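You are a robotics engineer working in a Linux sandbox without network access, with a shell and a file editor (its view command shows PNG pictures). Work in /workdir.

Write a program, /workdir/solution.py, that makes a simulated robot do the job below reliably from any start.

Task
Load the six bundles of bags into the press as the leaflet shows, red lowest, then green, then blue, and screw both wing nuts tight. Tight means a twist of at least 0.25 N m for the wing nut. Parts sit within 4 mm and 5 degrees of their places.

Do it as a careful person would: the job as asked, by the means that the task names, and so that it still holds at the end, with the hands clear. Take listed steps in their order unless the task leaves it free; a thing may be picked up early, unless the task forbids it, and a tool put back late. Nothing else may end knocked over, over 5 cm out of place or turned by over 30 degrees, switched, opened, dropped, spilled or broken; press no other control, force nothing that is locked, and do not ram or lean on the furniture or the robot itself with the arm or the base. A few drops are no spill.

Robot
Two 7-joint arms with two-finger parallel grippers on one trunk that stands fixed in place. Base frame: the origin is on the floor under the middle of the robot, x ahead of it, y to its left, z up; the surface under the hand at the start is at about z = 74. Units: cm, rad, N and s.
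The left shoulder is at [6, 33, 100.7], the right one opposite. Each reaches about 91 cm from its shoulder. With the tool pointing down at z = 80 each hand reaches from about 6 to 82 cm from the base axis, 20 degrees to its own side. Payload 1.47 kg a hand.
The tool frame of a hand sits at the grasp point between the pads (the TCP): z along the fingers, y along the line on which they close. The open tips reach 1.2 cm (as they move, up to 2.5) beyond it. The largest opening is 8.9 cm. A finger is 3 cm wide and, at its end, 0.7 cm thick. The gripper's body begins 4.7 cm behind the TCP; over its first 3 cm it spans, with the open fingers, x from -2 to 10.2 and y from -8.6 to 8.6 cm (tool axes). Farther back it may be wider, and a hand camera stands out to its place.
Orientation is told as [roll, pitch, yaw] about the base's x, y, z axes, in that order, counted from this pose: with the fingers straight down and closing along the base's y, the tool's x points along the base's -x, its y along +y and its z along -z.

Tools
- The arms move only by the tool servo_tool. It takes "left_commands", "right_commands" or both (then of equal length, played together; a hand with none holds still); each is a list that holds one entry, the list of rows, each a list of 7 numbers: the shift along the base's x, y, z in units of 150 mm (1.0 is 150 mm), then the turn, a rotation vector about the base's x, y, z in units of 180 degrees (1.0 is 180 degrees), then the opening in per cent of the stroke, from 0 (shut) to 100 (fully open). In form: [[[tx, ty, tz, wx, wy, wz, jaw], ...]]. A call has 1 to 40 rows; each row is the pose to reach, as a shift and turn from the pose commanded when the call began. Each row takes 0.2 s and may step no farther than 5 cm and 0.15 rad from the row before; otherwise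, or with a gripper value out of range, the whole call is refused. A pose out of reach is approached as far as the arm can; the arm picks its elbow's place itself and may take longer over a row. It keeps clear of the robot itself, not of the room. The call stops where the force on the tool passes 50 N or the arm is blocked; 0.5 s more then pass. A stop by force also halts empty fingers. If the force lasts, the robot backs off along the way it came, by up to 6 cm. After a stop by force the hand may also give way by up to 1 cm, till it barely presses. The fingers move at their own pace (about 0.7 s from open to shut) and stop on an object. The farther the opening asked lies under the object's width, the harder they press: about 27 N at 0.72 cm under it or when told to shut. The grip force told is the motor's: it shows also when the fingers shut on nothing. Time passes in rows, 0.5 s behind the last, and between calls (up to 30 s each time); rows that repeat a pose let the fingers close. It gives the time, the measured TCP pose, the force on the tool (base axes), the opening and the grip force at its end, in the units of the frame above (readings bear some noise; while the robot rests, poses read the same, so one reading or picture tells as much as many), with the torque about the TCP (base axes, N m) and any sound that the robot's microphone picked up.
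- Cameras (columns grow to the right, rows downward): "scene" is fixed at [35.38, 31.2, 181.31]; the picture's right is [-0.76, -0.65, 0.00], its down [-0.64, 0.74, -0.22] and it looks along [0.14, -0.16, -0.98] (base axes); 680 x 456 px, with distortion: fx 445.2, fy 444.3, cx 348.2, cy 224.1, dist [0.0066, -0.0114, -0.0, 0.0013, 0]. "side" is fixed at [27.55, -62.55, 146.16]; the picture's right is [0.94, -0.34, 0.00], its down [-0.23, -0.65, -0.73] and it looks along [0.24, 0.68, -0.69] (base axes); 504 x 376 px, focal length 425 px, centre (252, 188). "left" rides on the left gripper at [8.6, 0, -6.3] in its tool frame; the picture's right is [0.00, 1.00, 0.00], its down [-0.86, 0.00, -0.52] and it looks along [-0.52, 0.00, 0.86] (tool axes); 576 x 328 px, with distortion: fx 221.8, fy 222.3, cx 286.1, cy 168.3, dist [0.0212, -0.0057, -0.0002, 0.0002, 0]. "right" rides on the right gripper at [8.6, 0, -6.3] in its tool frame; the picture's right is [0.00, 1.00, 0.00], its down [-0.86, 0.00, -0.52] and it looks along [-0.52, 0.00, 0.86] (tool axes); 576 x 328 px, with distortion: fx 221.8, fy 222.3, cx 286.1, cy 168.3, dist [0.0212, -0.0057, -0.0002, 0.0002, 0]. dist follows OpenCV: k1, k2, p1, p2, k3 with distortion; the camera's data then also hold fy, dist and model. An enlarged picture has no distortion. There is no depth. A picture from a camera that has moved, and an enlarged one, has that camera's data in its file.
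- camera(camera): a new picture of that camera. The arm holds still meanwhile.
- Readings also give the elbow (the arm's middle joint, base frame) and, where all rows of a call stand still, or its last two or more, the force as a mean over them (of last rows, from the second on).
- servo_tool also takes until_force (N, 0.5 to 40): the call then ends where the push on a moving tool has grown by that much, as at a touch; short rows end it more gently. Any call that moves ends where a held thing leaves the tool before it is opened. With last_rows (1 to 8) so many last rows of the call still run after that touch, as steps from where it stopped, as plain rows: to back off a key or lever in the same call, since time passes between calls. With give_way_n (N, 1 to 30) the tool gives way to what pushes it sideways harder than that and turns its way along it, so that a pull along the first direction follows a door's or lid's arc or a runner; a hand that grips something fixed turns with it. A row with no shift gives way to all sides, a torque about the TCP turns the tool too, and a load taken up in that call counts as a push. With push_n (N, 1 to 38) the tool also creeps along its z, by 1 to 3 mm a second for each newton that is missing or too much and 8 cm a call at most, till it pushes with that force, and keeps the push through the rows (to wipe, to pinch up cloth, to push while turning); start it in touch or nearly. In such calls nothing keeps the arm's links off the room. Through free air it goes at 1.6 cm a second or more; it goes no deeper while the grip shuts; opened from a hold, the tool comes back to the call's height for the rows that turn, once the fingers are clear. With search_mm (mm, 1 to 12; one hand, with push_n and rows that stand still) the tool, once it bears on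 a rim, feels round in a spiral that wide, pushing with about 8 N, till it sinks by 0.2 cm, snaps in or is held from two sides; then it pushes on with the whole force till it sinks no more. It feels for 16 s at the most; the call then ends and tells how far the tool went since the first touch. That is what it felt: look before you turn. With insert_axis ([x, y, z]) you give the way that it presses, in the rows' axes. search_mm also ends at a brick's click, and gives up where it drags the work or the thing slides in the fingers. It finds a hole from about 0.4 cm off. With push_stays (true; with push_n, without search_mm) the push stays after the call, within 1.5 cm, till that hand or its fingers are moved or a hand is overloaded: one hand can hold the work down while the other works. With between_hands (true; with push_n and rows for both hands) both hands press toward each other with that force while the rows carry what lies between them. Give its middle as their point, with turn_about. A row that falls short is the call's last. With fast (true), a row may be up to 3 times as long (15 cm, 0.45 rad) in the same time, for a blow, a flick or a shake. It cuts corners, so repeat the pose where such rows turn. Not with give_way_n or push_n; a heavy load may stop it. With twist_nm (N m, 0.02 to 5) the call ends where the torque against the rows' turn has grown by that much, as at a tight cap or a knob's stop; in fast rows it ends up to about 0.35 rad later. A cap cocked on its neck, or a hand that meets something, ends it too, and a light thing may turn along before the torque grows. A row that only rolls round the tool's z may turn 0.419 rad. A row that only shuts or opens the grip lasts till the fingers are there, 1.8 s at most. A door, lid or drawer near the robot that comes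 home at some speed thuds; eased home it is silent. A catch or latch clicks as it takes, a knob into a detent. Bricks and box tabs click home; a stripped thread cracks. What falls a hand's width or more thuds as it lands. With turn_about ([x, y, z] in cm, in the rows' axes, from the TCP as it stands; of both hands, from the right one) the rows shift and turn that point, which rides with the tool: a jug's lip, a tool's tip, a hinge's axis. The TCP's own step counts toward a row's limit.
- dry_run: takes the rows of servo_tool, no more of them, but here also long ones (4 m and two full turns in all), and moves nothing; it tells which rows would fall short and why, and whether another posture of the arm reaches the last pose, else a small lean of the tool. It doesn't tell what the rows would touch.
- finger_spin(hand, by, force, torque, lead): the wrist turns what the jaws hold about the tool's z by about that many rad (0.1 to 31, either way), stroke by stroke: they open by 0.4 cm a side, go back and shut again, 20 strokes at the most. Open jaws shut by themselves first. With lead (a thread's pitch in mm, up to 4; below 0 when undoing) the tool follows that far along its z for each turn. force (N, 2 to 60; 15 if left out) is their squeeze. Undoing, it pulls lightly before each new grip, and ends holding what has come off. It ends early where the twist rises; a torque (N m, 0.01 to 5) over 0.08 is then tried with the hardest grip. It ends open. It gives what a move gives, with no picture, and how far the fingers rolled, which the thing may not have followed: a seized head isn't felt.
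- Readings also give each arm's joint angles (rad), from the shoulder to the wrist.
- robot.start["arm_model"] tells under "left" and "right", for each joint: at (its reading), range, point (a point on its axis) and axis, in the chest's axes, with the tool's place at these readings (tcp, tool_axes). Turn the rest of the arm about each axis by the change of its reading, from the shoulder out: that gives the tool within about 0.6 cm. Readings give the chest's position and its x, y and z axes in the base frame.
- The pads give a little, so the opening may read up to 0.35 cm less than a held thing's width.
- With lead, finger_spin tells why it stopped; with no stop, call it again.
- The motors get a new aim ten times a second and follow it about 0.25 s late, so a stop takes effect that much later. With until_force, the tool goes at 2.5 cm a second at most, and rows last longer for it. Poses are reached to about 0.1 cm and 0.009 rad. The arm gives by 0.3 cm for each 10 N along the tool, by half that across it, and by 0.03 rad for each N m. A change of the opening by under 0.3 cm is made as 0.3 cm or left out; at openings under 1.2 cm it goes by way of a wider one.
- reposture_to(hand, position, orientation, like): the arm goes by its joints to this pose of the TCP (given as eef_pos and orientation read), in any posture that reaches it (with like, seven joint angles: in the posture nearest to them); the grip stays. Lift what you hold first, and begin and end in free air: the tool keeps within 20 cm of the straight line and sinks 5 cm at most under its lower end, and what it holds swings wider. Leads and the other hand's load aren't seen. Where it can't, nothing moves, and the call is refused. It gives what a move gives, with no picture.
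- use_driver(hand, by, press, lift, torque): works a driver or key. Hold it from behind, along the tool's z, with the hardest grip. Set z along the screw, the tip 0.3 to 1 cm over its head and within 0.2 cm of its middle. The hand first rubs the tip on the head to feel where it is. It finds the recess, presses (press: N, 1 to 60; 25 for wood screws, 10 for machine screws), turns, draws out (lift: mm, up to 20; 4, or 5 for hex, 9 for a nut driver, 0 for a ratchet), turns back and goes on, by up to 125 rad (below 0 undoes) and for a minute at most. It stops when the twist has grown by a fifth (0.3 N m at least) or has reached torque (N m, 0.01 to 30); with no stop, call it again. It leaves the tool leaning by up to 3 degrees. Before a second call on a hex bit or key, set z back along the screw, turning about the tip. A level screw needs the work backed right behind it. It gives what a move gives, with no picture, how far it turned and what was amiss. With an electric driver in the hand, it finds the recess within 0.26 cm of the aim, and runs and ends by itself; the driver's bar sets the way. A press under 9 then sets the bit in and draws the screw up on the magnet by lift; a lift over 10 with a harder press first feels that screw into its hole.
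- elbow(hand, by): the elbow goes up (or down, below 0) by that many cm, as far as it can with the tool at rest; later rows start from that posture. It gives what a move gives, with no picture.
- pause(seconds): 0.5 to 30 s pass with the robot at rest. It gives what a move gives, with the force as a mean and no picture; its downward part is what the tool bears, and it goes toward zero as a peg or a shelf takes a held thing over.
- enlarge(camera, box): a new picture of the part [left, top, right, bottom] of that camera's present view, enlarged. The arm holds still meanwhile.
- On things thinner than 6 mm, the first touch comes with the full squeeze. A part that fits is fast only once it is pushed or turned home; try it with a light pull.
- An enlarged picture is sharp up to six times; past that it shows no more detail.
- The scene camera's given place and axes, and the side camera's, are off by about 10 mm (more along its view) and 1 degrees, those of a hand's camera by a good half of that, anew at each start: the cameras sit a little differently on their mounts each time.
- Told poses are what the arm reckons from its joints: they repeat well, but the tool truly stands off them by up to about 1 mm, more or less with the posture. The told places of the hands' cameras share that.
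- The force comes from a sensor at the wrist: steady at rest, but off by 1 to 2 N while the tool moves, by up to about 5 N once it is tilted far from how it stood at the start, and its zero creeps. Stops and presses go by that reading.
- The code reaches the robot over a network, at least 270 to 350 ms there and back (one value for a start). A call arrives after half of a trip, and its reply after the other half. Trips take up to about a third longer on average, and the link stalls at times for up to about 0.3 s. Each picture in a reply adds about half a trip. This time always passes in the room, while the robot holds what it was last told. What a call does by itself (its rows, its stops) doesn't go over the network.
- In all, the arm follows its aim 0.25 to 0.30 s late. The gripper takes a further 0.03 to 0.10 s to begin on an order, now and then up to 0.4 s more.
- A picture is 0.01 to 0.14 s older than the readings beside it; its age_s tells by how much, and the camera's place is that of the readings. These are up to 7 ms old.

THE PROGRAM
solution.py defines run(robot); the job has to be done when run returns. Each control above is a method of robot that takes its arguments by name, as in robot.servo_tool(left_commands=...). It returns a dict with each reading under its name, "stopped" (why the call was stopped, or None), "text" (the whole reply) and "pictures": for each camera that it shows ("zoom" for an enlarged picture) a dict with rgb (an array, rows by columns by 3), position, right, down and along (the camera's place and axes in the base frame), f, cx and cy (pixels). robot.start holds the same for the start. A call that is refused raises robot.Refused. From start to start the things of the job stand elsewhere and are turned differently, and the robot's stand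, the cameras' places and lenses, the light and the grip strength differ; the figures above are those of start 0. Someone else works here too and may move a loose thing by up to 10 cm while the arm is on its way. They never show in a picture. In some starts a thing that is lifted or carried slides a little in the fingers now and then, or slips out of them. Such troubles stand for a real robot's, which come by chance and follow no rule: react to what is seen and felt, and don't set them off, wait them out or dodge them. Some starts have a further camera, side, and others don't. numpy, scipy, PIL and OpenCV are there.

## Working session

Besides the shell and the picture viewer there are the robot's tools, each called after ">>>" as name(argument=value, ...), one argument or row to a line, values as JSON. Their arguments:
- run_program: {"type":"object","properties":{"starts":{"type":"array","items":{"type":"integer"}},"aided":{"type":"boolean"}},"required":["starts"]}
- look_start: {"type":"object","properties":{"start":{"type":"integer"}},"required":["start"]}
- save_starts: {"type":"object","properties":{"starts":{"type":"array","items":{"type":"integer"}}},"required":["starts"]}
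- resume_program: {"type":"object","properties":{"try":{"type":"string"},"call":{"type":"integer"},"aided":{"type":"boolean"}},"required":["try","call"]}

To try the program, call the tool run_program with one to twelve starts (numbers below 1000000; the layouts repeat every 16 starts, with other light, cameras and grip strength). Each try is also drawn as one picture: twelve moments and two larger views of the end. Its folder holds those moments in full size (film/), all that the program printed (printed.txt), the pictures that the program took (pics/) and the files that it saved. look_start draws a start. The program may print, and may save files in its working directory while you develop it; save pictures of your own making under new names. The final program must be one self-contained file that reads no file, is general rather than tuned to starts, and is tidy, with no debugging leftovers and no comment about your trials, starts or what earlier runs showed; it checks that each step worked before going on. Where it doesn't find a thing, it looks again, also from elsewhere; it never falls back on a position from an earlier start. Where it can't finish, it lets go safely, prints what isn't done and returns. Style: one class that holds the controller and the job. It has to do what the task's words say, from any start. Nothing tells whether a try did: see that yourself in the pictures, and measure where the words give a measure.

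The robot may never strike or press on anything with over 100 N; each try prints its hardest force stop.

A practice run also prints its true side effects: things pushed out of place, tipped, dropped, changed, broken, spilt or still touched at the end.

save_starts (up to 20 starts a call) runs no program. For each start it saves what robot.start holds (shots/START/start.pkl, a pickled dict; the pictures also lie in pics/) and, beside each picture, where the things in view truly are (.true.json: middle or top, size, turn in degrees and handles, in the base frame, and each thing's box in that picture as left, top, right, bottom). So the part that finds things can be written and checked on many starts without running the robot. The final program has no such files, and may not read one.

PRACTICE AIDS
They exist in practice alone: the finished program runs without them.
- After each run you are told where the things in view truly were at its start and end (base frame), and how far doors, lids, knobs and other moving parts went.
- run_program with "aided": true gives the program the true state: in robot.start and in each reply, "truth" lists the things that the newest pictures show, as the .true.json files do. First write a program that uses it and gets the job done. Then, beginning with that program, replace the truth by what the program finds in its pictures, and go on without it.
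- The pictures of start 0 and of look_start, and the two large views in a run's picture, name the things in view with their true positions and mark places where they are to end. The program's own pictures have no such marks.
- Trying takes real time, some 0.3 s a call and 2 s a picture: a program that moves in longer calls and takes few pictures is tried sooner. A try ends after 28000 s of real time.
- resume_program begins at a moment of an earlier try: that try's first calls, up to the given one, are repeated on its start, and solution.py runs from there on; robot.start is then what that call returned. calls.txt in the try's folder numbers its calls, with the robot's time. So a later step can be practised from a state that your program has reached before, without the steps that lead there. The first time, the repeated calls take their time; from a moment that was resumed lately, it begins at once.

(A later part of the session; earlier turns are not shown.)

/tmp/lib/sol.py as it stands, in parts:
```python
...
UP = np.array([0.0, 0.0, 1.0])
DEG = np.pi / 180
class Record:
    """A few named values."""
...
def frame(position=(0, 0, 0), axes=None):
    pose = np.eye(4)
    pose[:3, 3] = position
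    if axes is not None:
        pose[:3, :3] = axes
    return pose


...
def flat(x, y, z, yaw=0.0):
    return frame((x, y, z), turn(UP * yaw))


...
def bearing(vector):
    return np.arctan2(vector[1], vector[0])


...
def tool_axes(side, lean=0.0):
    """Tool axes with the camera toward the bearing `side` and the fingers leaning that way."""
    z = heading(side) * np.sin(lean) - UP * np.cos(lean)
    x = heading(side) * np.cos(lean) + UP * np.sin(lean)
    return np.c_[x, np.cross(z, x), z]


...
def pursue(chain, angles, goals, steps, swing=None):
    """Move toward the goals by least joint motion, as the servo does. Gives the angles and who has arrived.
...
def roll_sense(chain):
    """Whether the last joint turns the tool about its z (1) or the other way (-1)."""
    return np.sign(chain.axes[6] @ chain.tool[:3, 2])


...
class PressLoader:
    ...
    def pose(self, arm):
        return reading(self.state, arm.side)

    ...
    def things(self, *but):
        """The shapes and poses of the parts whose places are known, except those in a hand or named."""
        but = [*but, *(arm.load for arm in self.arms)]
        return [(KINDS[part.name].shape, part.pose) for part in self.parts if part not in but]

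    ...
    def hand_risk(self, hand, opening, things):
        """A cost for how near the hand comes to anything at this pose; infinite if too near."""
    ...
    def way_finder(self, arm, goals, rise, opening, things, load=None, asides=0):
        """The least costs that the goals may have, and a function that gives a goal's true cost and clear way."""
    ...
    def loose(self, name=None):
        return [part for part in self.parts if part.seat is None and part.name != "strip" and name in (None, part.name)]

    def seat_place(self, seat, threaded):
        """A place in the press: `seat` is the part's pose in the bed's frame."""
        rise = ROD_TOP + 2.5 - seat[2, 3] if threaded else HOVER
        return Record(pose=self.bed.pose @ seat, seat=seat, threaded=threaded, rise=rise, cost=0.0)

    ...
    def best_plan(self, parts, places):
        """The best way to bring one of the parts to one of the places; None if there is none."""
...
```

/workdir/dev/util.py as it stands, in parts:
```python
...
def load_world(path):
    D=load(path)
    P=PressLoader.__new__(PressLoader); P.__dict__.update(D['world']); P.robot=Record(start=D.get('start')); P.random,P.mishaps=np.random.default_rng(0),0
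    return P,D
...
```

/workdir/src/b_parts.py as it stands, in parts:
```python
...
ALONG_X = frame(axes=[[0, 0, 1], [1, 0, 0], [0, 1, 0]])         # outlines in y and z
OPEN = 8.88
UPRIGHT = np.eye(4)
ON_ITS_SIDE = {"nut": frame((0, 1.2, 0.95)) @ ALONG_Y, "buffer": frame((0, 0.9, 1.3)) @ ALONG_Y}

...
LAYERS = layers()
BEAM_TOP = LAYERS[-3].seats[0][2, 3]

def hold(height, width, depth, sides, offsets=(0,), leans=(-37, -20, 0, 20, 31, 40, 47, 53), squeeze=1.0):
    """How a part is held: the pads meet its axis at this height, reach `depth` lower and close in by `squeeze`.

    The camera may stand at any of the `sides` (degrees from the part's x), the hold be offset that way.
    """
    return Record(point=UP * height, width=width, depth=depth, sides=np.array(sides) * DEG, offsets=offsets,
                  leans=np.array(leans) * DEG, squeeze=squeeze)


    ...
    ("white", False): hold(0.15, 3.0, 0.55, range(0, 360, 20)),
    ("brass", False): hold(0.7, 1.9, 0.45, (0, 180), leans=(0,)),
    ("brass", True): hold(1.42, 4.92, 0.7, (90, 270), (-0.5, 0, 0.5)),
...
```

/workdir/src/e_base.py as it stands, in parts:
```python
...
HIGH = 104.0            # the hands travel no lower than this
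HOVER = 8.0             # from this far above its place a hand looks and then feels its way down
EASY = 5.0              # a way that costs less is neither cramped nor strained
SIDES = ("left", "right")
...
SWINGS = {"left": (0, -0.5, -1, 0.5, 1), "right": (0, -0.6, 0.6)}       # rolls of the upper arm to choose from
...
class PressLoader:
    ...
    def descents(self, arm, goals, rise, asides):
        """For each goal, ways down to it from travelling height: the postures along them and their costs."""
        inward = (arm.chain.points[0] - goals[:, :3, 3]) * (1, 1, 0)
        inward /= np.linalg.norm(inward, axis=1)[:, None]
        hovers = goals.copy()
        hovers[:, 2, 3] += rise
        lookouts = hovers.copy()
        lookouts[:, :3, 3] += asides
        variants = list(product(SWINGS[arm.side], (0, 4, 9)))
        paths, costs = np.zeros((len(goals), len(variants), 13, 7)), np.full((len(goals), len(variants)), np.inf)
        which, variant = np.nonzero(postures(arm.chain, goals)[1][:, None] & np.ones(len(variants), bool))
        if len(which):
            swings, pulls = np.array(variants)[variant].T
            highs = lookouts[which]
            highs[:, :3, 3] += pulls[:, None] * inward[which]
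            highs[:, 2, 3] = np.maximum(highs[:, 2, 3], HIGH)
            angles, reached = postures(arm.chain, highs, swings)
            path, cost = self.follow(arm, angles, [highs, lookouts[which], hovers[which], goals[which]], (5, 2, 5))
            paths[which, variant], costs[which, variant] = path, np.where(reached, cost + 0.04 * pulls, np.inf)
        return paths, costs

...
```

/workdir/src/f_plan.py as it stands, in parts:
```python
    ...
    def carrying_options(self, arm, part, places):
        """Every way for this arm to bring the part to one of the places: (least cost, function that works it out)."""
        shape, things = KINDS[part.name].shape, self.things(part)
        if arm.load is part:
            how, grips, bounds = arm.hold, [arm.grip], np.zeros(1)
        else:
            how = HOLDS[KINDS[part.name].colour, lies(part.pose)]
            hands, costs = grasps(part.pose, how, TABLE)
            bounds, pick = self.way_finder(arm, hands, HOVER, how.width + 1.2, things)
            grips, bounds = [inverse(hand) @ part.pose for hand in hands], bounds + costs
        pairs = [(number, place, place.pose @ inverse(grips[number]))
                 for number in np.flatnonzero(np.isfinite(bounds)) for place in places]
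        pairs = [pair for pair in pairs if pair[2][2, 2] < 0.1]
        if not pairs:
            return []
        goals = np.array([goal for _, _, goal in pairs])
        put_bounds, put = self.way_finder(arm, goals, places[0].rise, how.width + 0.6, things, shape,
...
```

```bash
cd /workdir; cat dev/h.py dev/t1.py dev/p3.py dev/util.py dev/build.sh dev/lg dev/vf.py; ls runs; ls /tmp/*.pkl | head -50
```

```text
# ---- dev harness: logs calls and fits, dumps the world after each step
import pickle, time, traceback, os, sys, json
np.set_printoptions(precision=2, suppress=True, linewidth=170)
TN={'press bed':'bed','press board':'board','top board':'top board','press beam':'beam','red banded bundle':'red bundle','green banded bundle':'green bundle','blue banded bundle':'blue bundle','rubber buffer':'buffer','washer':'washer','wing nut':'nut'}
class Counting:
    def __init__(s, robot, start, n): s.r, s.start, s.n, s.truth, s.Refused, s.quiet = robot, start, n, None, robot.Refused, True
    def __getattr__(s, k):
        f = getattr(s.r, k)
        def g(**kw):
            try: r = f(**kw)
            except s.Refused as e:
                say('REFUSED', k, e, {a: np.round(b, 2).tolist() if not isinstance(b, str) else b for a, b in kw.items() if 'commands' not in a}); raise
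            s.n += 1
            if 'truth' in r and r['truth']: s.truth = r['truth']
            opts = {a: b for a, b in kw.items() if 'commands' not in a and a not in ('position', 'orientation', 'like')}
            side = kw.get('hand') or ('left' if 'left_commands' in kw else 'right')
            line = f"{s.n} {k} {opts}"
            if side + '_eef_pos' in r:
                line += f" t={r['time_s']} {side[0]} p={np.array(r[side+'_eef_pos'])} F={np.array(r[side+'_ft_force'])} T={np.array(r[side+'_ft_torque'])} gap={r[side+'_finger_gap']} g={r[side+'_grip_force']}"
            if r.get('stopped'): line += f" STOP {r['stopped']}"
            extra = [l for l in r.get('text', '').split('\n') if l and not l.startswith(('left_', 'right_', 'time_s', 'chest'))]
            open('log.txt', 'a').write(line + '\n' + ''.join('      | ' + l[:300] + '\n' for l in extra if k not in ('camera', 'enlarge')))
            return r
        return g
def say(*a):
    line = ' '.join(str(x) for x in a); open('log.txt', 'a').write('## ' + line + '\n')
def ft(P, arm): return np.array(P.state[arm.side + '_ft_force']), np.array(P.state[arm.side + '_ft_torque'])
def p6(T): return f'{T[:3,3]} {np.degrees(turn_of(T[:3,:3])).round(1)}'
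import types
def convert(x, to, memo):
    if id(x) in memo: return memo[id(x)]
    if isinstance(x, (Record, types.SimpleNamespace)):
        y = memo[id(x)] = to(); vars(y).update({k: convert(v, to, memo) for k, v in vars(x).items()}); return y
    if type(x) in (list, tuple): return type(x)(convert(v, to, memo) for v in x)
    if type(x) is dict: return {k: convert(v, to, memo) for k, v in x.items()}
    return x
def save(obj, path): pickle.dump(convert(obj, types.SimpleNamespace, {}), open(path, 'wb'))
def load(path): return convert(pickle.load(open(path, 'rb')), Record, {})
def dump(P, tag=''):
    d = {k: v for k, v in P.__dict__.items() if k != 'robot' and not callable(v)}
    d['state'] = {k: v for k, v in d['state'].items() if k != 'pictures'}
    save(dict(world=d, start={k: v for k, v in P.robot.start.items()}), f'w{P.robot.n:04d}.pkl')
    say('dump', P.robot.n, tag)
def restore(robot, path, n):
    D = load(path)
    P = PressLoader.__new__(PressLoader); P.__dict__.update(D['world'])
    for a in P.arms:
        if not hasattr(a, 'hold'): a.hold = None
    P.random, P.mishaps = np.random.default_rng(0), 0
    P.robot = Counting(robot, D['start'], n)
    P.state = P.robot.pause(seconds=0.5)
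    return P
def instrument(P, keep=True):
    global fit
    plain = fit
    def logged(views, shape, pose, spread, axes=np.eye(3), blockers=(), searches=(1, 0.3)):
        r = plain(views, shape, pose, spread, axes, blockers, searches)
        name = next((k for k, v in KINDS.items() if v.shape is shape), '?')
        mid = apply(r.pose, shape.middle); t = ''
        tr = [x for x in (P.robot.truth or []) if TN.get(x.get('name')) == name and 'centre' in x]
        if tr:
            x = min(tr, key=lambda x: np.linalg.norm(np.array(x['centre']) - mid))
            t = f" vs truth {mid - np.array(x['centre'])} yaw {np.degrees(bearing(r.pose[:3,0])):.1f}/{x.get('yaw')}"
        say(f'fit {name} sup {r.support:.2f} n {r.points} moved {mid - apply(pose, shape.middle)} {np.degrees(turn_of(r.pose[:3,:3] @ pose[:3,:3].T)).round(1)}{t}')
        if keep:
            os.makedirs('fits', exist_ok=True); v = views[0]
            k = len(os.listdir('fits'))
            save(dict(view=Record(rgb=v.rgb, focal=v.focal, centre=v.centre, pose=v.pose, blockers=v.blockers), name=name, pose=pose, spread=spread, axes=axes, blockers=list(blockers), result=r), f'fits/{P.robot.n:04d}_{k}.pkl')
        return r
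    fit = logged
def fill(P, layers):
    for layer in layers:
        fails = 0
        while P.free_seats(layer):
            try:
                P.advance(layer); dump(P, layer.name); P.mishaps = 0
            except Mishap as e:
                say('MISHAP', e); print(P.robot.n, 'MISHAP', e); fails += 1; P.mishaps += 1
                if fails > 5: raise
                P.recover(); dump(P, 'recovered')
def run(robot):
    P = PressLoader(Counting(robot, robot.start, 0))
    try:
        P.survey(); dump(P, 'survey'); instrument(P)
        for _ in range(4):
            try:
                P.clear_around_press(); break
            except Mishap as e:
                say('MISHAP', e); print(P.robot.n, 'MISHAP', e); P.recover()
                for a in P.arms:
                    if a.load: P.advance(LAYERS[0])
        fill(P, LAYERS[:-1])
    except Exception:
        traceback.print_exc(file=sys.stdout)
from util import *
def desc(pl):
    if not pl: return 'none'
    f=lambda h: np.degrees(np.arctan2(h[2,0],-h[2,2]))
    return f"{pl.arm.side[0]}{pl.cost:.1f} pick {pl.pick.cost:.1f}/{f(pl.pick.goal):.0f} put {pl.put.cost:.1f}/{f(pl.put.goal):.0f}"
for st in sys.argv[1:]:
    P,D=load_world(f'/tmp/stacked_{st}.pkl')
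    for n in P.loose('nut'):
        t=time.time()
        print(st,n.pose[:2,3].round(),'axis',round(np.degrees(bearing(n.pose[:3,2]))),'beam:',desc(P.best_plan([n],P.standing_places())),'| table:',desc(P.best_plan([n],P.table_places(n,True))),f'{time.time()-t:.0f}s',flush=True)
import sys,pickle,glob,json,time
sys.path.insert(0,'/tmp/lib')
from sol import *
np.set_printoptions(precision=3,suppress=True,linewidth=170)
def mkv(pic,D=np.eye(4)):
    img=pic['rgb']; fy=pic.get('fy',pic['f'])
    if pic.get('dist') is not None:
        K=np.array([[pic['f'],0,pic['cx']-.5],[0,fy,pic['cy']-.5],[0,0,1]])
        mx,my=cv2.initUndistortRectifyMap(K,np.array(pic['dist'],float),None,K,img.shape[1::-1],cv2.CV_32FC1)
        img=cv2.remap(img,mx,my,cv2.INTER_CUBIC,borderMode=cv2.BORDER_REPLICATE)
    told=frame(pic['position'],Rotation.from_matrix(np.c_[pic['right'],pic['down'],pic['along']]).as_matrix())
    return Record(rgb=img,focal=np.array([pic['f'],fy]),centre=np.array([pic['cx'],pic['cy']])-.5,told=told,pose=told@D,blockers=[])
def draw(v,items,sc=1,blockers=()):
    im=cv2.resize(v.rgb[:,:,::-1],None,fx=sc,fy=sc,interpolation=cv2.INTER_CUBIC).copy()
    for m,T in items:
        for u in (outline_in_view(v,m,T,np.eye(3),blockers).pixels+.5)*sc:
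            im[max(0,int(u[1]-.5)):int(u[1]+1.5),max(0,int(u[0]-.5)):int(u[0]+1.5)]=(255,0,255)
    return im
def grid(ims,cols):
    H=max(i.shape[0] for i in ims); W=max(i.shape[1] for i in ims)
    M=np.zeros(((len(ims)+cols-1)//cols*H,cols*W,3),np.uint8)
    for k,i in enumerate(ims): M[k//cols*H:k//cols*H+i.shape[0],k%cols*W:k%cols*W+i.shape[1]]=i
    return M
def ps(T): return f'{T[:3,3]} {np.degrees(Rotation.from_matrix(T[:3,:3]).as_euler("xyz")).round(2)}'
def p6(T): return f'{T[:3,3]} {np.degrees(turn_of(T[:3,:3])).round(2)}'
NAMES={'press bed':'bed','press board':'board','top board':'top board','press beam':'beam','red banded bundle':'red bundle','green banded bundle':'green bundle','blue banded bundle':'blue bundle','rubber buffer':'buffer','washer':'washer','wing nut':'nut'}
import types
def convert(x, to, memo):
    if id(x) in memo: return memo[id(x)]
    if isinstance(x, (Record, types.SimpleNamespace)):
        y = memo[id(x)] = to(); vars(y).update({k: convert(v, to, memo) for k, v in vars(x).items()}); return y
    if type(x) in (list, tuple): return type(x)(convert(v, to, memo) for v in x)
    if type(x) is dict: return {k: convert(v, to, memo) for k, v in x.items()}
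    return x
def save(obj, path): pickle.dump(convert(obj, types.SimpleNamespace, {}), open(path, 'wb'))
def load(path): return convert(pickle.load(open(path, 'rb')), Record, {})
def load_world(path):
    D=load(path)
    P=PressLoader.__new__(PressLoader); P.__dict__.update(D['world']); P.robot=Record(start=D.get('start')); P.random,P.mishaps=np.random.default_rng(0),0
    return P,D
def top(P,sc=3.6,extra=()):
    H=(P.clutter<0).sum(2)
    im=cv2.applyColorMap(np.clip(H*5,0,255).astype(np.uint8),cv2.COLORMAP_JET); im[H==0]=255
    im=cv2.resize(im[::-1,::-1],None,fx=sc,fy=sc,interpolation=cv2.INTER_NEAREST).copy()
    px=lambda p: np.c_[(ROOM_HIGH[1]-.5-p[:,1])*sc,(ROOM_HIGH[0]-.5-p[:,0])*sc].astype(np.int32)
    col=dict(slate=(120,100,80),wood=(100,170,220),teal=(150,150,0),yellow=(0,210,230),red=(0,0,255),green=(0,170,0),blue=(255,0,0),black=(0,0,0),white=(160,160,160),brass=(0,110,170))
    for p in P.parts:
        for h in KINDS[p.name].shape.hulls: cv2.fillConvexPoly(im,cv2.convexHull(px(apply(p.pose,h))),col[KINDS[p.name].colour])
    for sh,T in extra:
        for h in sh.hulls: cv2.polylines(im,[cv2.convexHull(px(apply(T,h)))],True,(255,0,255))
    for e in P.edges:
        n=e[:3]; t=np.cross(UP,n); a=px(np.array([n*e[3]-200*t,n*e[3]+200*t])); cv2.line(im,tuple(map(int,a[0])),tuple(map(int,a[1])),(0,0,0))
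    return im[:,int(20*sc):]
def remask(P,views):
    out=[]
    for k,v in enumerate(views):
        arm=P.arms[getattr(v,'arm',int(k>=len(views)//2))]
        w=make_view(dict(rgb=v.rgb,f=v.focal[0],fy=v.focal[1],cx=v.centre[0]+.5,cy=v.centre[1]+.5),v.pose,arm.gain,v.blockers); out.append(w)
    return out
#!/bin/bash
# build.sh [extra dev files...]: concatenates src/*.py (+ extras) into solution.py and /tmp/lib/sol.py
cd /workdir; mkdir -p /tmp/lib; cat src/*.py > /tmp/lib/sol.py; cat src/*.py "$@" > solution.py; python -m py_compile solution.py && rm -rf __pycache__ && wc -l solution.py
#!/bin/bash
# lg run [from] [to]: compact log
f=/workdir/runs/$1/log.txt; grep -v "joints allow\||  *stopped in row" $f | awk -v a=${2:-0} -v b=${3:-99999} '{ if ($1+0>0) n=$1+0; if (n>=a && n<=b) print }' | sed -e "s/servo_tool //; s/STOP stopped in row \([0-9]*\) ([a-z]* hand): the force on the tool changed by as much.*/TOUCH r\1/; s/  */ /g; s/{} //; s/'//g" | cut -c1-${W:-190}
# vf.py out cols scale run:call[,call..] ...   overlay logged fits (crop around the fitted part unless scale<0)
from util import *
out,cols,sc=sys.argv[1],int(sys.argv[2]),float(sys.argv[3]); ims=[]
for a in sys.argv[4:]:
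    run,calls=a.split(':')
    for c in calls.split(','):
        fs=sorted(glob.glob(f'/workdir/runs/{run}/fits/{int(c):04d}_*.pkl'),key=lambda f:int(f.split('_')[-1][:-4]))
        ds=[load(f) for f in fs]; v=ds[0]['view']
        im=cv2.resize(v.rgb[:,:,::-1],None,fx=sc,fy=sc,interpolation=cv2.INTER_CUBIC).copy()
        im=np.clip(255*(im/255.)**.7,0,255).astype(np.uint8)
        for d in ds[:3]:
            for u in (outline_in_view(v,KINDS[d['name']].shape,d['result'].pose,np.eye(3),d['blockers']).pixels+.5)*sc:
                im[max(0,int(u[1]-.5)):int(u[1]+1.5),max(0,int(u[0]-.5)):int(u[0]+1.5)]=(255,0,255)
        cv2.putText(im,f"{run[-6:]}:{c} "+' '.join(f"{d['result'].support:.2f}" for d in ds[:3]),(4,16),0,.5,(0,255,255),1)
        ims.append(im)
cv2.imwrite(out,grid(ims,cols)); print(grid(ims,cols).shape, v.rgb.shape)
002_start0
003_start0
004_start0
005_start2
006_start2
007_start2
008_start16
008_start17
008_start18
008_start19
009_start14
010_start14
011_start0
011_start1
011_start3
011_start7
012_start10
012_start11
012_start12
012_start13
012_start14
012_start15
012_start2
012_start4
012_start5
012_start6
012_start8
012_start9
013_start0
014_start3
015_start3
016_start2
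016_start3
016_start4
016_start6
/tmp/stacked_0.pkl
/tmp/stacked_1.pkl
/tmp/stacked_10.pkl
/tmp/stacked_11.pkl
/tmp/stacked_12.pkl
/tmp/stacked_13.pkl
/tmp/stacked_14.pkl
/tmp/stacked_2.pkl
/tmp/stacked_3.pkl
/tmp/stacked_4.pkl
/tmp/stacked_5.pkl
/tmp/stacked_6.pkl
/tmp/stacked_7.pkl
/tmp/stacked_8.pkl
/tmp/stacked_9.pkl
/tmp/v16.pkl
/tmp/v17.pkl
/tmp/v18.pkl
/tmp/v19.pkl
/tmp/w.pkl
/tmp/world_0.pkl
/tmp/world_1.pkl
/tmp/world_10.pkl
/tmp/world_11.pkl
/tmp/world_12.pkl
/tmp/world_13.pkl
/tmp/world_14.pkl
/tmp/world_2.pkl
/tmp/world_3.pkl
/tmp/world_4.pkl
/tmp/world_5.pkl
/tmp/world_6.pkl
/tmp/world_7.pkl
/tmp/world_8.pkl
/tmp/world_9.pkl
```

```bash
cd /workdir; cat src/d_see.py; ls runs/016_start3 | head -40; cat runs/016_start3/printed.txt | tail -30; tail -5 runs/016_start3/calls.txt
```

```text
# ---------------------------------------------------------------- finding things by colour

CELL = 0.25
TABLE_RGB = np.array([125, 78, 58])
COLOURS = {             # ranges of hue (degrees), saturation and value, once the table has its usual colour
    "table": ((7, 24.5), (0.24, 0.76), (35, 195)),
    "wood": ((24.5, 50), (0.25, 0.68), (85, 255)),
    "yellow": ((28, 62), (0.55, 1), (90, 255)),
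    "brass": ((22, 62), (0.6, 1), (50, 255)),
    "glint": ((26, 75), (0.12, 1), (150, 255)),
    "red": ((-20, 9), (0.48, 1), (70, 255)),
    "green": ((95, 152), (0.3, 1), (50, 255)),
    "teal": ((150, 195), (0.22, 1), (60, 255)),
    "blue": ((205, 245), (0.42, 1), (60, 255)),
    "slate": ((175, 265), (0.05, 0.42), (45, 200)),
    "black": ((0, 360), (0, 0.3), (0, 88)),
    "white": ((0, 360), (0, 0.24), (95, 255)),
}


def colour_gain(rgb):
    """The factors for red, green and blue that give the table in this picture its usual colour."""
    pixels = rgb.reshape(-1, 3).astype(float)
    red, green, blue = pixels.T
    table = (red > 1.3 * green) & (red < 2.3 * green) & (green > 0.95 * blue) & (green < 1.7 * blue) & (red > 35)
    return TABLE_RGB / np.median(pixels[table], 0) if table.mean() > 0.02 else np.ones(3)


def camera_pose(picture):
    axes = np.c_[picture["right"], picture["down"], picture["along"]]
    return frame(picture["position"], Rotation.from_matrix(axes).as_matrix())


def make_view(picture, pose, gain, blockers=()):
    """A picture without distortion, with its camera's pose and the (shape, pose) things that block its sight."""
    rgb, focal = picture["rgb"], np.array([picture["f"], picture.get("fy", picture["f"])])
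    centre = np.array([picture["cx"], picture["cy"]]) - 0.5
    if picture.get("dist") is not None:
        lens = np.array([[focal[0], 0, centre[0]], [0, focal[1], centre[1]], [0, 0, 1]])
        maps = cv2.initUndistortRectifyMap(lens, np.array(picture["dist"], float), None, lens, rgb.shape[1::-1], cv2.CV_32FC1)
        rgb = cv2.remap(rgb, *maps, cv2.INTER_CUBIC, borderMode=cv2.BORDER_REPLICATE)
    smooth = cv2.GaussianBlur(rgb, (0, 0), 0.6)
    balanced = np.where(smooth.min(2, keepdims=True) > 235, 255, np.minimum(smooth * gain, 255))
    hue, saturation, value = cv2.split(cv2.cvtColor(balanced.astype(np.float32), cv2.COLOR_RGB2HSV))
    masks = {name: ((hue - hues[0]) % 360 <= hues[1] - hues[0]) & (saturation >= saturations[0])
             & (saturation <= saturations[1]) & (value >= values[0]) & (value <= values[1])
             for name, (hues, saturations, values) in COLOURS.items()}
    masks["brass"] |= masks["glint"] | (smooth.max(2) > 245)
    view = Record(rgb=rgb, focal=focal, centre=centre, pose=pose, masks=masks, blockers=list(blockers))
    masks["open"] = ~covered(view, blockers, 0.3)
    masks["bare"] = ndimage.binary_opening(masks["table"], np.ones((5, 5))) & masks["open"]
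    return view


def covered(view, things, margin):
    """The pixels within `margin` of any of the (shape, pose) things."""
    mask = np.zeros(view.rgb.shape[:2], np.uint8)
    for shape, pose in things:
        for corners in shape.hulls:
            corners = apply(pose, corners)
            depth = apply(inverse(view.pose), corners)[:, 2]
            if (depth > 1).sum() > 2:
                hull = cv2.convexHull(project(view, corners[depth > 1]).round().astype(np.int32))
                cv2.fillConvexPoly(mask, hull, 1)
                cv2.polylines(mask, [hull], True, 1, int(np.clip(2 * margin * view.focal[0] / depth.max(), 1, 60)))
    return mask > 0


def sampled(mask, pixels):
    return cv2.remap(mask.astype(np.float32), pixels.astype(np.float32), None, cv2.INTER_LINEAR)


def level_grid(low, high, z, cell):
    x, y = np.meshgrid(np.arange(low[0], high[0], cell), np.arange(low[1], high[1], cell), indexing="ij")
    return np.dstack([x, y, np.full(x.shape, z)])


def beside(shape, pose, points, margin):
    """Which points lie within the margin of a level shape's box, as seen from above."""
    return near_box(shape, apply(inverse(pose), np.where(UP, apply(pose, shape.middle), points)), margin)


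def from_above(views, names, grid):
    """How much each cell has each colour, mostly by the view that looks straightest down on it."""
    sums, total = dict.fromkeys(names, 0), 1e-9
    for view in views:
        ray, pixels = view.pose[:3, 3] - grid, project(view, grid)
        weight = sampled(view.masks["open"], pixels) * (ray[..., 2] ** 2 / (ray ** 2).sum(2)) ** 5
        total = total + weight
        for name in sums:
            sums[name] = sums[name] + weight * sampled(view.masks[name], pixels)
    return {name: (sums[name] / total).astype(np.float32) for name in names}


@lru_cache(None)
def stencils(name, lying, yaw):
    """Weights over the cells in and around a part: where its colour is, its rim, and a bundle's white flanks."""
    shape, rest = KINDS[name].shape, ON_ITS_SIDE[name] if lying else UPRIGHT
    size = np.ceil(min(shape.radius + 1.5, 14) / CELL) * CELL
    grid = level_grid((-size, -size), (size + CELL / 2,) * 2, 0, CELL)
    local = apply(flat(0, 0, 0, -yaw), grid.reshape(-1, 3))
    heights = (0.95,) if lying else (0.2, 0.6, 1.5)
    depth = np.min([distances(shape, apply(inverse(rest), local + UP * z)) for z in heights], 0)
    inside = (depth < 0).reshape(grid.shape[:2])
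    away = ndimage.distance_transform_edt(~inside) * CELL
    band = (np.abs(local[:, 0]) < 1.25).reshape(inside.shape)
    bore = (np.hypot(local[:, 0], local[:, 1]) < 0.6).reshape(inside.shape)
    regions = [inside & band, (away > 0.3) & (away < 1.3), inside & ~band] if "bundle" in name else \
        [inside & ~(bore & (not lying)), (away > 0.3) & (away < 1.3)]
    return [region.astype(np.float32) / region.sum() for region in regions]


def spot(views, name, floor, low, high, lying=False, things=()):
    """Where, between two corners and beside the known things, such a part may rest: (score, pose), best first."""
    part, rest = KINDS[name], ON_ITS_SIDE[name] if lying else UPRIGHT
    margin = min(part.shape.radius, 12.5) + 1.5
    grid = level_grid(np.subtract(low[:2], margin), np.add(high[:2], margin), floor + part.level, CELL)
    maps = from_above(views, (part.colour, "white", "table"), grid)
    allowed = ((grid[..., :2] >= low[:2]) & (grid[..., :2] <= high[:2])).all(2)
    for shape, pose in things:
        there = beside(shape, pose, grid, 0.2)
        maps["table"][there] = 1
        if name != "washer" or shape is not KINDS["strip"].shape:
            maps[part.colour][there] *= 0.3
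    turns = 1 if is_round(name, lying) else 36
    yaws = np.arange(turns) / turns * (2 * np.pi if name == "nut" and lying else np.pi)
    scores = []
    for yaw in yaws:
        inside, rim, *flanks = stencils(name, lying, yaw)
        score = cv2.filter2D(maps[part.colour], -1, inside) * (1 - cv2.filter2D(maps[part.colour], -1, rim))
        if flanks:
            score *= np.minimum(1, 0.3 + cv2.filter2D(maps["white"], -1, flanks[0]))
        elif part.shape.radius < 4:
            score *= np.minimum(1, 0.3 + cv2.filter2D(maps["table"], -1, rim)) ** 2
        scores.append(score)
    best, which, found = np.max(scores, 0) * allowed, np.argmax(scores, 0), []
    while best.max() > 0.25 and len(found) < 6:
        cell = np.unravel_index(best.argmax(), best.shape)
        place = flat(*grid[cell][:2], floor, yaws[which[cell]])
        found.append((float(best[cell]), place @ rest))
        best[beside(part.shape, place @ rest, grid, 0.4 * part.shape.size[:2].min())] = 0
    return found


# ---------------------------------------------------------------- the room

ROOM_LOW, ROOM_HIGH = np.array([10, -90]), np.array([116, 90])


def table_edges(views, z):
    """The table's far, left, right and near edge, as rows of outward normal and offset."""
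    grid = level_grid(ROOM_LOW, ROOM_HIGH, z, CELL)
    seen = np.max([sampled(view.masks["bare"], project(view, grid)) for view in views], 0) > 0.5
    labels, _ = ndimage.label(ndimage.binary_opening(seen, np.ones((8, 8))))
    sizes = np.bincount(labels[labels > 0])
    table = (labels > 0) & (sizes[labels] > 0.02 * sizes.max())
    border = grid[table & ~ndimage.binary_erosion(table)]

    def edges_at(askew):
        normals = np.array([heading(askew + quarter * np.pi / 2) for quarter in (0, 1, 3, 2)])
        return np.c_[normals, (border @ normals.T).max(0)]

    return max(map(edges_at, np.arange(-20, 20, 0.2) * DEG),
               key=lambda edges: np.exp(2 * (border @ edges[:, :3].T - edges[:, 3])).sum())


def clutter_field(views, things, edges, z):
    """Each 1 cm cube's distance to whatever else stands on the table: free is what a ray to the table passes.

    What reaches back to the far wall is taken to lean on it, as the leaflets do.
    """
    grid = level_grid(ROOM_LOW, ROOM_HIGH, z, 1.0)
    free, seen = np.zeros((*grid.shape[:2], 36), bool), False
    for view in views:
        seen = seen | (sampled(view.masks["open"], project(view, grid)) > 0.5)
        for height in range(min(36, int(view.pose[2, 3] - z - 3))):
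            free[..., height] |= sampled(view.masks["bare"], project(view, grid + UP * height)) > 0.5
    heights = np.where(free.any(2), free.argmax(2), np.where(seen, 36, 18))
    heights[(grid @ edges[:, :3].T > edges[:, 3] - 2).any(2)] = 0
    for shape, pose in things:
        heights[beside(shape, pose, grid, 1.0)] = 0
    heights = ndimage.grey_closing(ndimage.grey_opening(heights, (3, 3)), (4, 4))
    leaning = np.cumprod(((heights > 0) | (grid @ edges[0, :3] > edges[0, 3] - 6))[::-1], 0)[::-1]
    heights = np.where(leaning, np.minimum(heights, 1.5 + 1.8 * np.cumsum(leaning, 0)), heights)
    solid = np.arange(70) < heights[..., None]
    return ndimage.distance_transform_edt(~solid) - 0.5 if solid.any() else np.full(solid.shape, 99.0)
calls.txt
film
film.png
fits
log.txt
pics
printed.txt
solution.py
w0033.pkl
w0057.pkl
w0073.pkl
w0096.pkl
w0110.pkl
w0135.pkl
w0152.pkl
w0176.pkl
w0200.pkl
w0213.pkl
w0236.pkl
w0261.pkl
w0286.pkl
w0311.pkl
w0336.pkl
w0362.pkl
w0365.pkl
w0379.pkl
w0404.pkl
w0428.pkl
w0441.pkl
w0454.pkl
w0455.pkl
w0456.pkl
w0457.pkl
Refused: it found no way there; nothing moved

The above exception was the direct cause of the following exception:

Traceback (most recent call last):
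  File "solution.py", line 1591, in run
    fill(P, LAYERS[:-1])
    ~~~~^^^^^^^^^^^^^^^^
  File "solution.py", line 1575, in fill
    P.advance(layer); dump(P, layer.name)
    ~~~~~~~~~^^^^^^^
  File "solution.py", line 1500, in advance
    self.deliver(plan)
    ~~~~~~~~~~~~^^^^^^
  File "solution.py", line 1424, in deliver
    self.travel(arm, way.path[0])
    ~~~~~~~~~~~^^^^^^^^^^^^^^^^^^
  File "solution.py", line 944, in travel
    self.swing_to(arm, station)
    ~~~~~~~~~~~~~^^^^^^^^^^^^^^
  File "solution.py", line 957, in swing_to
    self.call(self.robot.reposture_to, hand=arm.side, position=points[-1].tolist(), orientation=orientation.tolist(),
    ~~~~~~~~~^^^^^^^^^^^^^^^^^^^^^^^^^^^^^^^^^^^^^^^^^^^^^^^^^^^^^^^^^^^^^^^^^^^^^^^^^^^^^^^^^^^^^^^^^^^^^^^^^^^^^^^^
  File "solution.py", line 759, in call
    raise Mishap(str(refusal)) from refusal
<run_path>.Mishap: it found no way there; nothing moved
453 972.0 s servo_tool
454 974.7 s pause
455 977.5 s pause
456 980.2 s pause
457 983.1 s pause
```

View /workdir/start0/pics/000_scene.png

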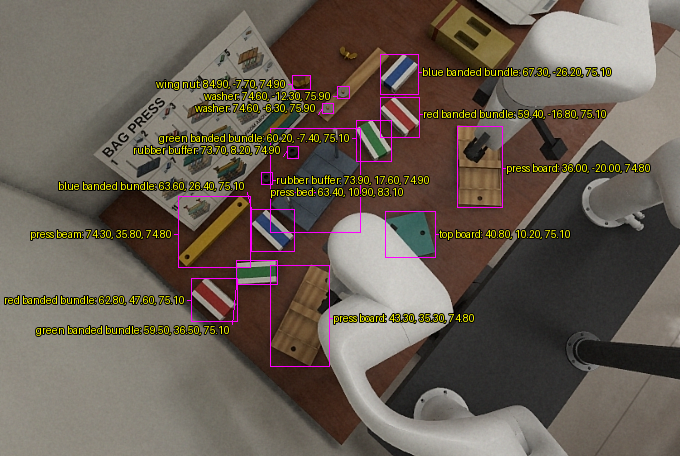

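```bash
cd /workdir; dev/build.sh >/dev/null; cat > dev/p4.py <<'EOF'
from util import *
for st in range(15):
    P,D=load_world(f'/tmp/stacked_{st}.pkl')
    out=f"{st} bed {P.bed.pose[:2,3].round()} yaw {np.degrees(bearing(P.bed.pose[:3,0])):.0f} "
    for seat in LAYERS[-1].seats:
        top=(P.bed.pose@seat)[:3,3]
        for arm in P.arms:
            az=bearing(top-arm.chain.points[0])
            goal=frame(top+UP*2.8,tool_axes(az))
            b,way=P.way_finder(arm,goal[None],4.5,3,P.things(*P.loose('nut')))
            w=way(0)
            if w.cost==np.inf: out+=f'| {arm.side[0]} -- '; continue
            q=w.path[-1:]; q0=q.copy(); worst=0; risk=0
            for a in np.r_[np.linspace(0,-2.7,10),np.linspace(-2.7,2.7,19),np.linspace(2.7,0,10)]:
                g=goal@flat(0,0,0,a); q,ok=pursue(arm.chain,q,g[None],4)
                risk=max(risk,P.hand_risk(g,5.8,P.things(*P.loose('nut'))))
                if a==-2.7: j7=q[0,6]*roll_sense(arm.chain)
                worst=max(worst,np.abs(q-q0)[0,:6].max())
            out+=f'| {arm.side[0]} {w.cost:.1f} r{risk:.1f} d{worst:.2f} j{j7:.1f} '
    print(out,flush=True)
EOF
cd dev; OMP_NUM_THREADS=1 python p4.py
```

```text
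0 bed [63. 11.] yaw 94 | l 1.6 r0.0 d0.46 j-2.5 | r 2.7 r0.0 d0.43 j-2.6 | l 1.0 r0.0 d0.40 j-2.6 | r -- 
1 bed [65.  4.] yaw 90 | l -- | r 1.3 r0.0 d0.46 j-2.5 | l 1.1 r0.0 d0.45 j-2.6 | r -- 
2 bed [64. 16.] yaw 82 | l 1.2 r0.0 d0.45 j-2.5 | r -- | l 1.0 r0.0 d0.43 j-2.6 | r -- 
3 bed [64.  1.] yaw 86 | l -- | r 1.2 r0.0 d0.46 j-2.5 | l 1.2 r0.0 d0.46 j-2.5 | r -- 
4 bed [61.  3.] yaw 85 | l 1.9 r0.0 d0.45 j-2.6 | r 1.0 r0.0 d0.44 j-2.6 | l 1.0 r0.0 d0.42 j-2.6 | r -- 
5 bed [62.  4.] yaw 90 | l 2.6 r0.0 d0.43 j-2.6 | r 1.2 r0.0 d0.45 j-2.5 | l 1.0 r0.0 d0.43 j-2.6 | r -- 
6 bed [64.  6.] yaw 89 | l -- | r 1.4 r0.0 d0.46 j-2.5 | l 1.0 r0.0 d0.44 j-2.6 | r -- 
7 bed [65.  4.] yaw 87 | l -- | r 1.3 r0.0 d0.46 j-2.5 | l 1.2 r0.0 d0.46 j-2.5 | r -- 
8 bed [64. 13.] yaw 91 | l 1.3 r0.0 d0.46 j-2.5 | r -- | l 1.0 r0.0 d0.41 j-2.6 | r -- 
9 bed [61.  4.] yaw 91 | l 1.9 r0.0 d0.45 j-2.6 | r 1.1 r0.0 d0.45 j-2.6 | l 1.0 r0.0 d0.40 j-2.6 | r -- 
10 bed [63.  3.] yaw 91 | l -- | r 1.2 r0.0 d0.46 j-2.5 | l 1.0 r0.0 d0.44 j-2.6 | r -- 
11 bed [63.  4.] yaw 93 | l -- | r 1.2 r0.0 d0.46 j-2.5 | l 1.0 r0.0 d0.43 j-2.6 | r -- 
12 bed [64.  9.] yaw 91 | l 2.2 r0.0 d0.44 j-2.6 | r 2.2 r0.0 d0.44 j-2.6 | l 1.0 r0.0 d0.43 j-2.6 | r -- 
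13 bed [63.  4.] yaw 88 | l 2.8 r0.0 d0.43 j-2.6 | r 1.2 r0.0 d0.46 j-2.5 | l 1.0 r0.0 d0.44 j-2.6 | r -- 
14 bed [61. 16.] yaw 83 | l 1.0 r0.0 d0.42 j-2.6 | r 2.1 r0.0 d0.45 j-2.6 | l 1.0 r0.0 d0.36 j-2.6 | r -- 
```

```bash
cd /workdir; cat > dev/p5.py <<'EOF'
from util import *
for st in range(15):
    P,D=load_world(f'/tmp/stacked_{st}.pkl')
    out=f"{st} bed {P.bed.pose[:2,3].round()} "
    nut=P.loose('nut')[0]
    for seat in LAYERS[-1].seats:
        out+=' || '
        for x in (0,2,3.5):
            nut.pose=P.bed.pose@flat(np.sign(seat[0,3])*x,0,BEAM_TOP)
            pl=P.best_plan([nut],[P.seat_place(seat@flat(0,0,0,k*np.pi/2),True) for k in range(4)])
            out+=f'{pl.arm.side[0]}{pl.cost:.1f} ' if pl else '-- '
    print(out,flush=True)
EOF
cd dev; OMP_NUM_THREADS=1 python p5.py
```

```text
0 bed [63. 11.]  || l2.5 l2.7 l2.7  || l2.0 l2.0 l2.0 
1 bed [65.  4.]  || -- -- r3.9  || l2.6 l2.3 l2.2 
2 bed [64. 16.]  || l2.1 l2.1 l2.1  || l2.0 l2.0 l2.0 
3 bed [64.  1.]  || r3.8 r3.2 r2.8  || l3.1 l2.8 l2.6 
4 bed [61.  3.]  || r2.7 r2.3 r2.1  || l2.1 l2.0 l2.0 
5 bed [62.  4.]  || r3.5 r2.9 r2.6  || l2.1 l2.1 l2.0 
6 bed [64.  6.]  || -- -- --  || l2.2 l2.1 l2.1 
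7 bed [65.  4.]  || -- -- r4.0  || l2.8 l2.5 l2.3 
8 bed [64. 13.]  || l2.2 l2.3 l2.4  || l2.0 l2.0 l2.0 
9 bed [61.  4.]  || l2.9 r2.6 r2.3  || l2.0 l2.0 l2.0 
10 bed [63.  3.]  || -- r3.3 r3.0  || l2.3 l2.1 l2.1 
11 bed [63.  4.]  || -- r3.7 r3.3  || l2.1 l2.1 l2.1 
12 bed [64.  9.]  || l3.3 l3.3 l3.6  || l2.1 l2.1 l2.0 
13 bed [63.  4.]  || l3.9 r3.7 r3.2  || l2.1 l2.1 l2.1 
14 bed [61. 16.]  || l2.0 l2.0 l2.0  || l2.0 l2.0 l2.0 
```

```bash
cd /workdir; for r in 013_start0 014_start3 015_start3 016_start2 016_start3 016_start4 016_start6; do echo "== $r $(tail -1 runs/$r/calls.txt)"; grep -n "MISHAP\|left the tool\|slid" runs/$r/log.txt | cut -c1-150 | head -12; done; ls -la --time-style=full-iso runs/016_start3/ | head -8
```

```text
== 013_start0 42 85.6 s camera
== 014_start3 147 310.0 s servo_tool
== 015_start3 249 540.3 s reposture_to
33:## MISHAP the press is not where it was
47:## MISHAP the press is not where it was
73:## MISHAP the press is not where it was
87:## MISHAP the green bundle is not where it was
== 016_start2 75 201.0 s servo_tool
51:42 servo_tool {} t=119.6 l p=[61.32 31.39 85.4 ] F=[ 0.   0.1 -0.1] T=[0.02 0.   0.  ] gap=4.0 g=0.1 STOP stopped in row 4 (left hand): the held th
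53:      | stopped in row 4 (left hand): the held thing left the tool; the commanded pose is now the measured one
54:## MISHAP stopped in row 4 (left hand): the held thing left the tool; the commanded pose is now the measured one
98:## MISHAP the buffer does not come to rest in its place
== 016_start3 457 983.1 s pause
262:146 servo_tool {} t=335.6 l p=[ 36.62 -18.34  98.24] F=[-0.3  0.   0.3] T=[ 0.03 -0.05  0.  ] gap=0.99 g=0.1 STOP stopped in row 5 (left hand): th
265:      | stopped in row 5 (left hand): the held thing left the tool; the commanded pose is now the measured one
266:## MISHAP stopped in row 5 (left hand): the held thing left the tool; the commanded pose is now the measured one
719:## MISHAP the beam does not come to rest in its place
729:## MISHAP the beam has shifted in the fingers
760:## MISHAP the beam is not in its seat
866:## MISHAP the buffer does not come to rest in its place
924:## MISHAP it found no way there; nothing moved
927:## MISHAP it found no way there; nothing moved
930:## MISHAP it found no way there; nothing moved
933:## MISHAP it found no way there; nothing moved
936:## MISHAP it found no way there; nothing moved
== 016_start4 240 551.7 s camera
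110:## MISHAP the buffer can't be made out in the fingers
372:## MISHAP the green bundle is not where it was
388:## MISHAP the green bundle is not where it was
404:## MISHAP the green bundle is not where it was
420:## MISHAP the green bundle is not where it was
436:## MISHAP the green bundle is not where it was
452:## MISHAP the green bundle is not where it was
== 016_start6 424 947.7 s servo_tool
277:## MISHAP the board does not come to rest in its place
328:## MISHAP the green bundle is not where it was
745:## MISHAP the buffer does not come to rest in its place
768:## MISHAP the buffer does not come to rest in its place
790:## MISHAP the buffer does not come to rest in its place
813:## MISHAP the buffer does not come to rest in its place
836:## MISHAP the buffer does not come to rest in its place
858:## MISHAP the buffer does not come to rest in its place
total 327340
drwxr-xr-x  5 agent agent     4096 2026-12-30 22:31:27.015742809 +0000 .
drwxr-xr-x 37 agent agent     4096 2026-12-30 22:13:14.591690585 +0000 ..
-rw-r--r--  1 agent agent    10098 1970-01-01 00:00:00.000000000 +0000 calls.txt
drwxr-xr-x  2 agent agent     4096 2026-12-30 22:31:26.987742808 +0000 film
-rw-r--r--  1 agent agent  1456877 1970-01-01 00:00:00.000000000 +0000 film.png
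drwxr-xr-x  2 agent agent     4096 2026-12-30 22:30:24.447739818 +0000 fits
-rw-r--r--  1 agent agent    93126 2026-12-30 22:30:53.985263585 +0000 log.txtgrep: runs/013_start0/log.txt: No such file or directory
```

```bash
cd /workdir; df -h /workdir /tmp | cat; du -sh runs; python - <<'EOF'
import re
p='src/b_parts.py'; s=open(p).read()
s=s.replace('''def hold(height, width, depth, sides, offsets=(0,), leans=(-37, -20, 0, 20, 31, 40, 47, 53), squeeze=1.0):
    """How a part is held: the pads meet its axis at this height, reach `depth` lower and close in by `squeeze`.

    The camera may stand at any of the `sides` (degrees from the part's x), the hold be offset that way.
    """
    return Record(point=UP * height, width=width, depth=depth, sides=np.array(sides) * DEG, offsets=offsets,
                  leans=np.array(leans) * DEG, squeeze=squeeze)''','''def hold(height, width, depth, sides, offsets=(0,), leans=(-37, -20, 0, 20, 31, 40, 47, 53), squeeze=1.0, rise=HOVER):
    """How a part is held: the pads meet its axis at this height, reach `depth` lower and close in by `squeeze`.

    The camera may stand at any of the `sides` (degrees from the part's x), the hold be offset that way.
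    """
    return Record(point=UP * height, width=width, depth=depth, sides=np.array(sides) * DEG, offsets=offsets,
                  leans=np.array(leans) * DEG, squeeze=squeeze, rise=rise)''')
s=s.replace('(0, 180), leans=(0,)),','(0, 180), leans=(0,), rise=4.0),')
s=s.replace('OPEN = 8.88\n','OPEN = 8.88\nHOVER = 8.0             # from this far above its place a hand looks and then feels its way down\n')
open(p,'w').write(s)
p='src/e_base.py'; s=open(p).read()
s=s.replace('HOVER = 8.0             # from this far above its place a hand looks and then feels its way down\n','')
s=s.replace("product(SWINGS[arm.side], (0, 4, 9))","product(SWINGS[arm.side], (0, 4, 9, 14))")
open(p,'w').write(s)
p='src/f_plan.py'; s=open(p).read()
s=s.replace("self.way_finder(arm, hands, HOVER, how.width + 1.2, things)","self.way_finder(arm, hands, how.rise, how.width + 1.2, things)")
open(p,'w').write(s)
EOF
dev/build.sh; cd dev;  OMP_NUM_THREADS=1 python p5.py
```

```text
Filesystem      Size  Used Avail Use% Mounted on
/dev/vda        252G  4.2G   77G   6% /
/dev/vda        252G  4.2G   77G   6% /
2.1G	runs
1521 solution.py
0 bed [63. 11.]  || l2.5 l2.7 l2.7  || l2.0 l2.0 l2.0 
1 bed [65.  4.]  || -- r3.5 r3.1  || l2.2 l2.2 l2.2 
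2 bed [64. 16.]  || l2.1 l2.1 l2.1  || l2.0 l2.0 l2.0 
3 bed [64.  1.]  || r3.0 r2.6 r2.3  || l2.5 l2.3 l2.3 
4 bed [61.  3.]  || r2.2 r2.1 r2.1  || l2.1 l2.0 l2.0 
5 bed [62.  4.]  || r2.8 r2.4 r2.3  || l2.1 l2.1 l2.0 
6 bed [64.  6.]  || -- r4.0 r3.5  || l2.1 l2.1 l2.1 
7 bed [65.  4.]  || -- r3.6 r3.2  || l2.3 l2.3 l2.3 
8 bed [64. 13.]  || l2.2 l2.3 l2.4  || l2.0 l2.0 l2.0 
9 bed [61.  4.]  || r2.5 r2.2 r2.2  || l2.0 l2.0 l2.0 
10 bed [63.  3.]  || r3.1 r2.7 r2.4  || l2.1 l2.1 l2.1 
11 bed [63.  4.]  || r3.4 r3.0 r2.7  || l2.1 l2.1 l2.1 
12 bed [64.  9.]  || l3.3 l3.3 l3.3  || l2.1 l2.1 l2.0 
13 bed [63.  4.]  || r3.5 r2.9 r2.6  || l2.1 l2.1 l2.1 
14 bed [61. 16.]  || l2.0 l2.0 l2.0  || l2.0 l2.0 l2.0 
```

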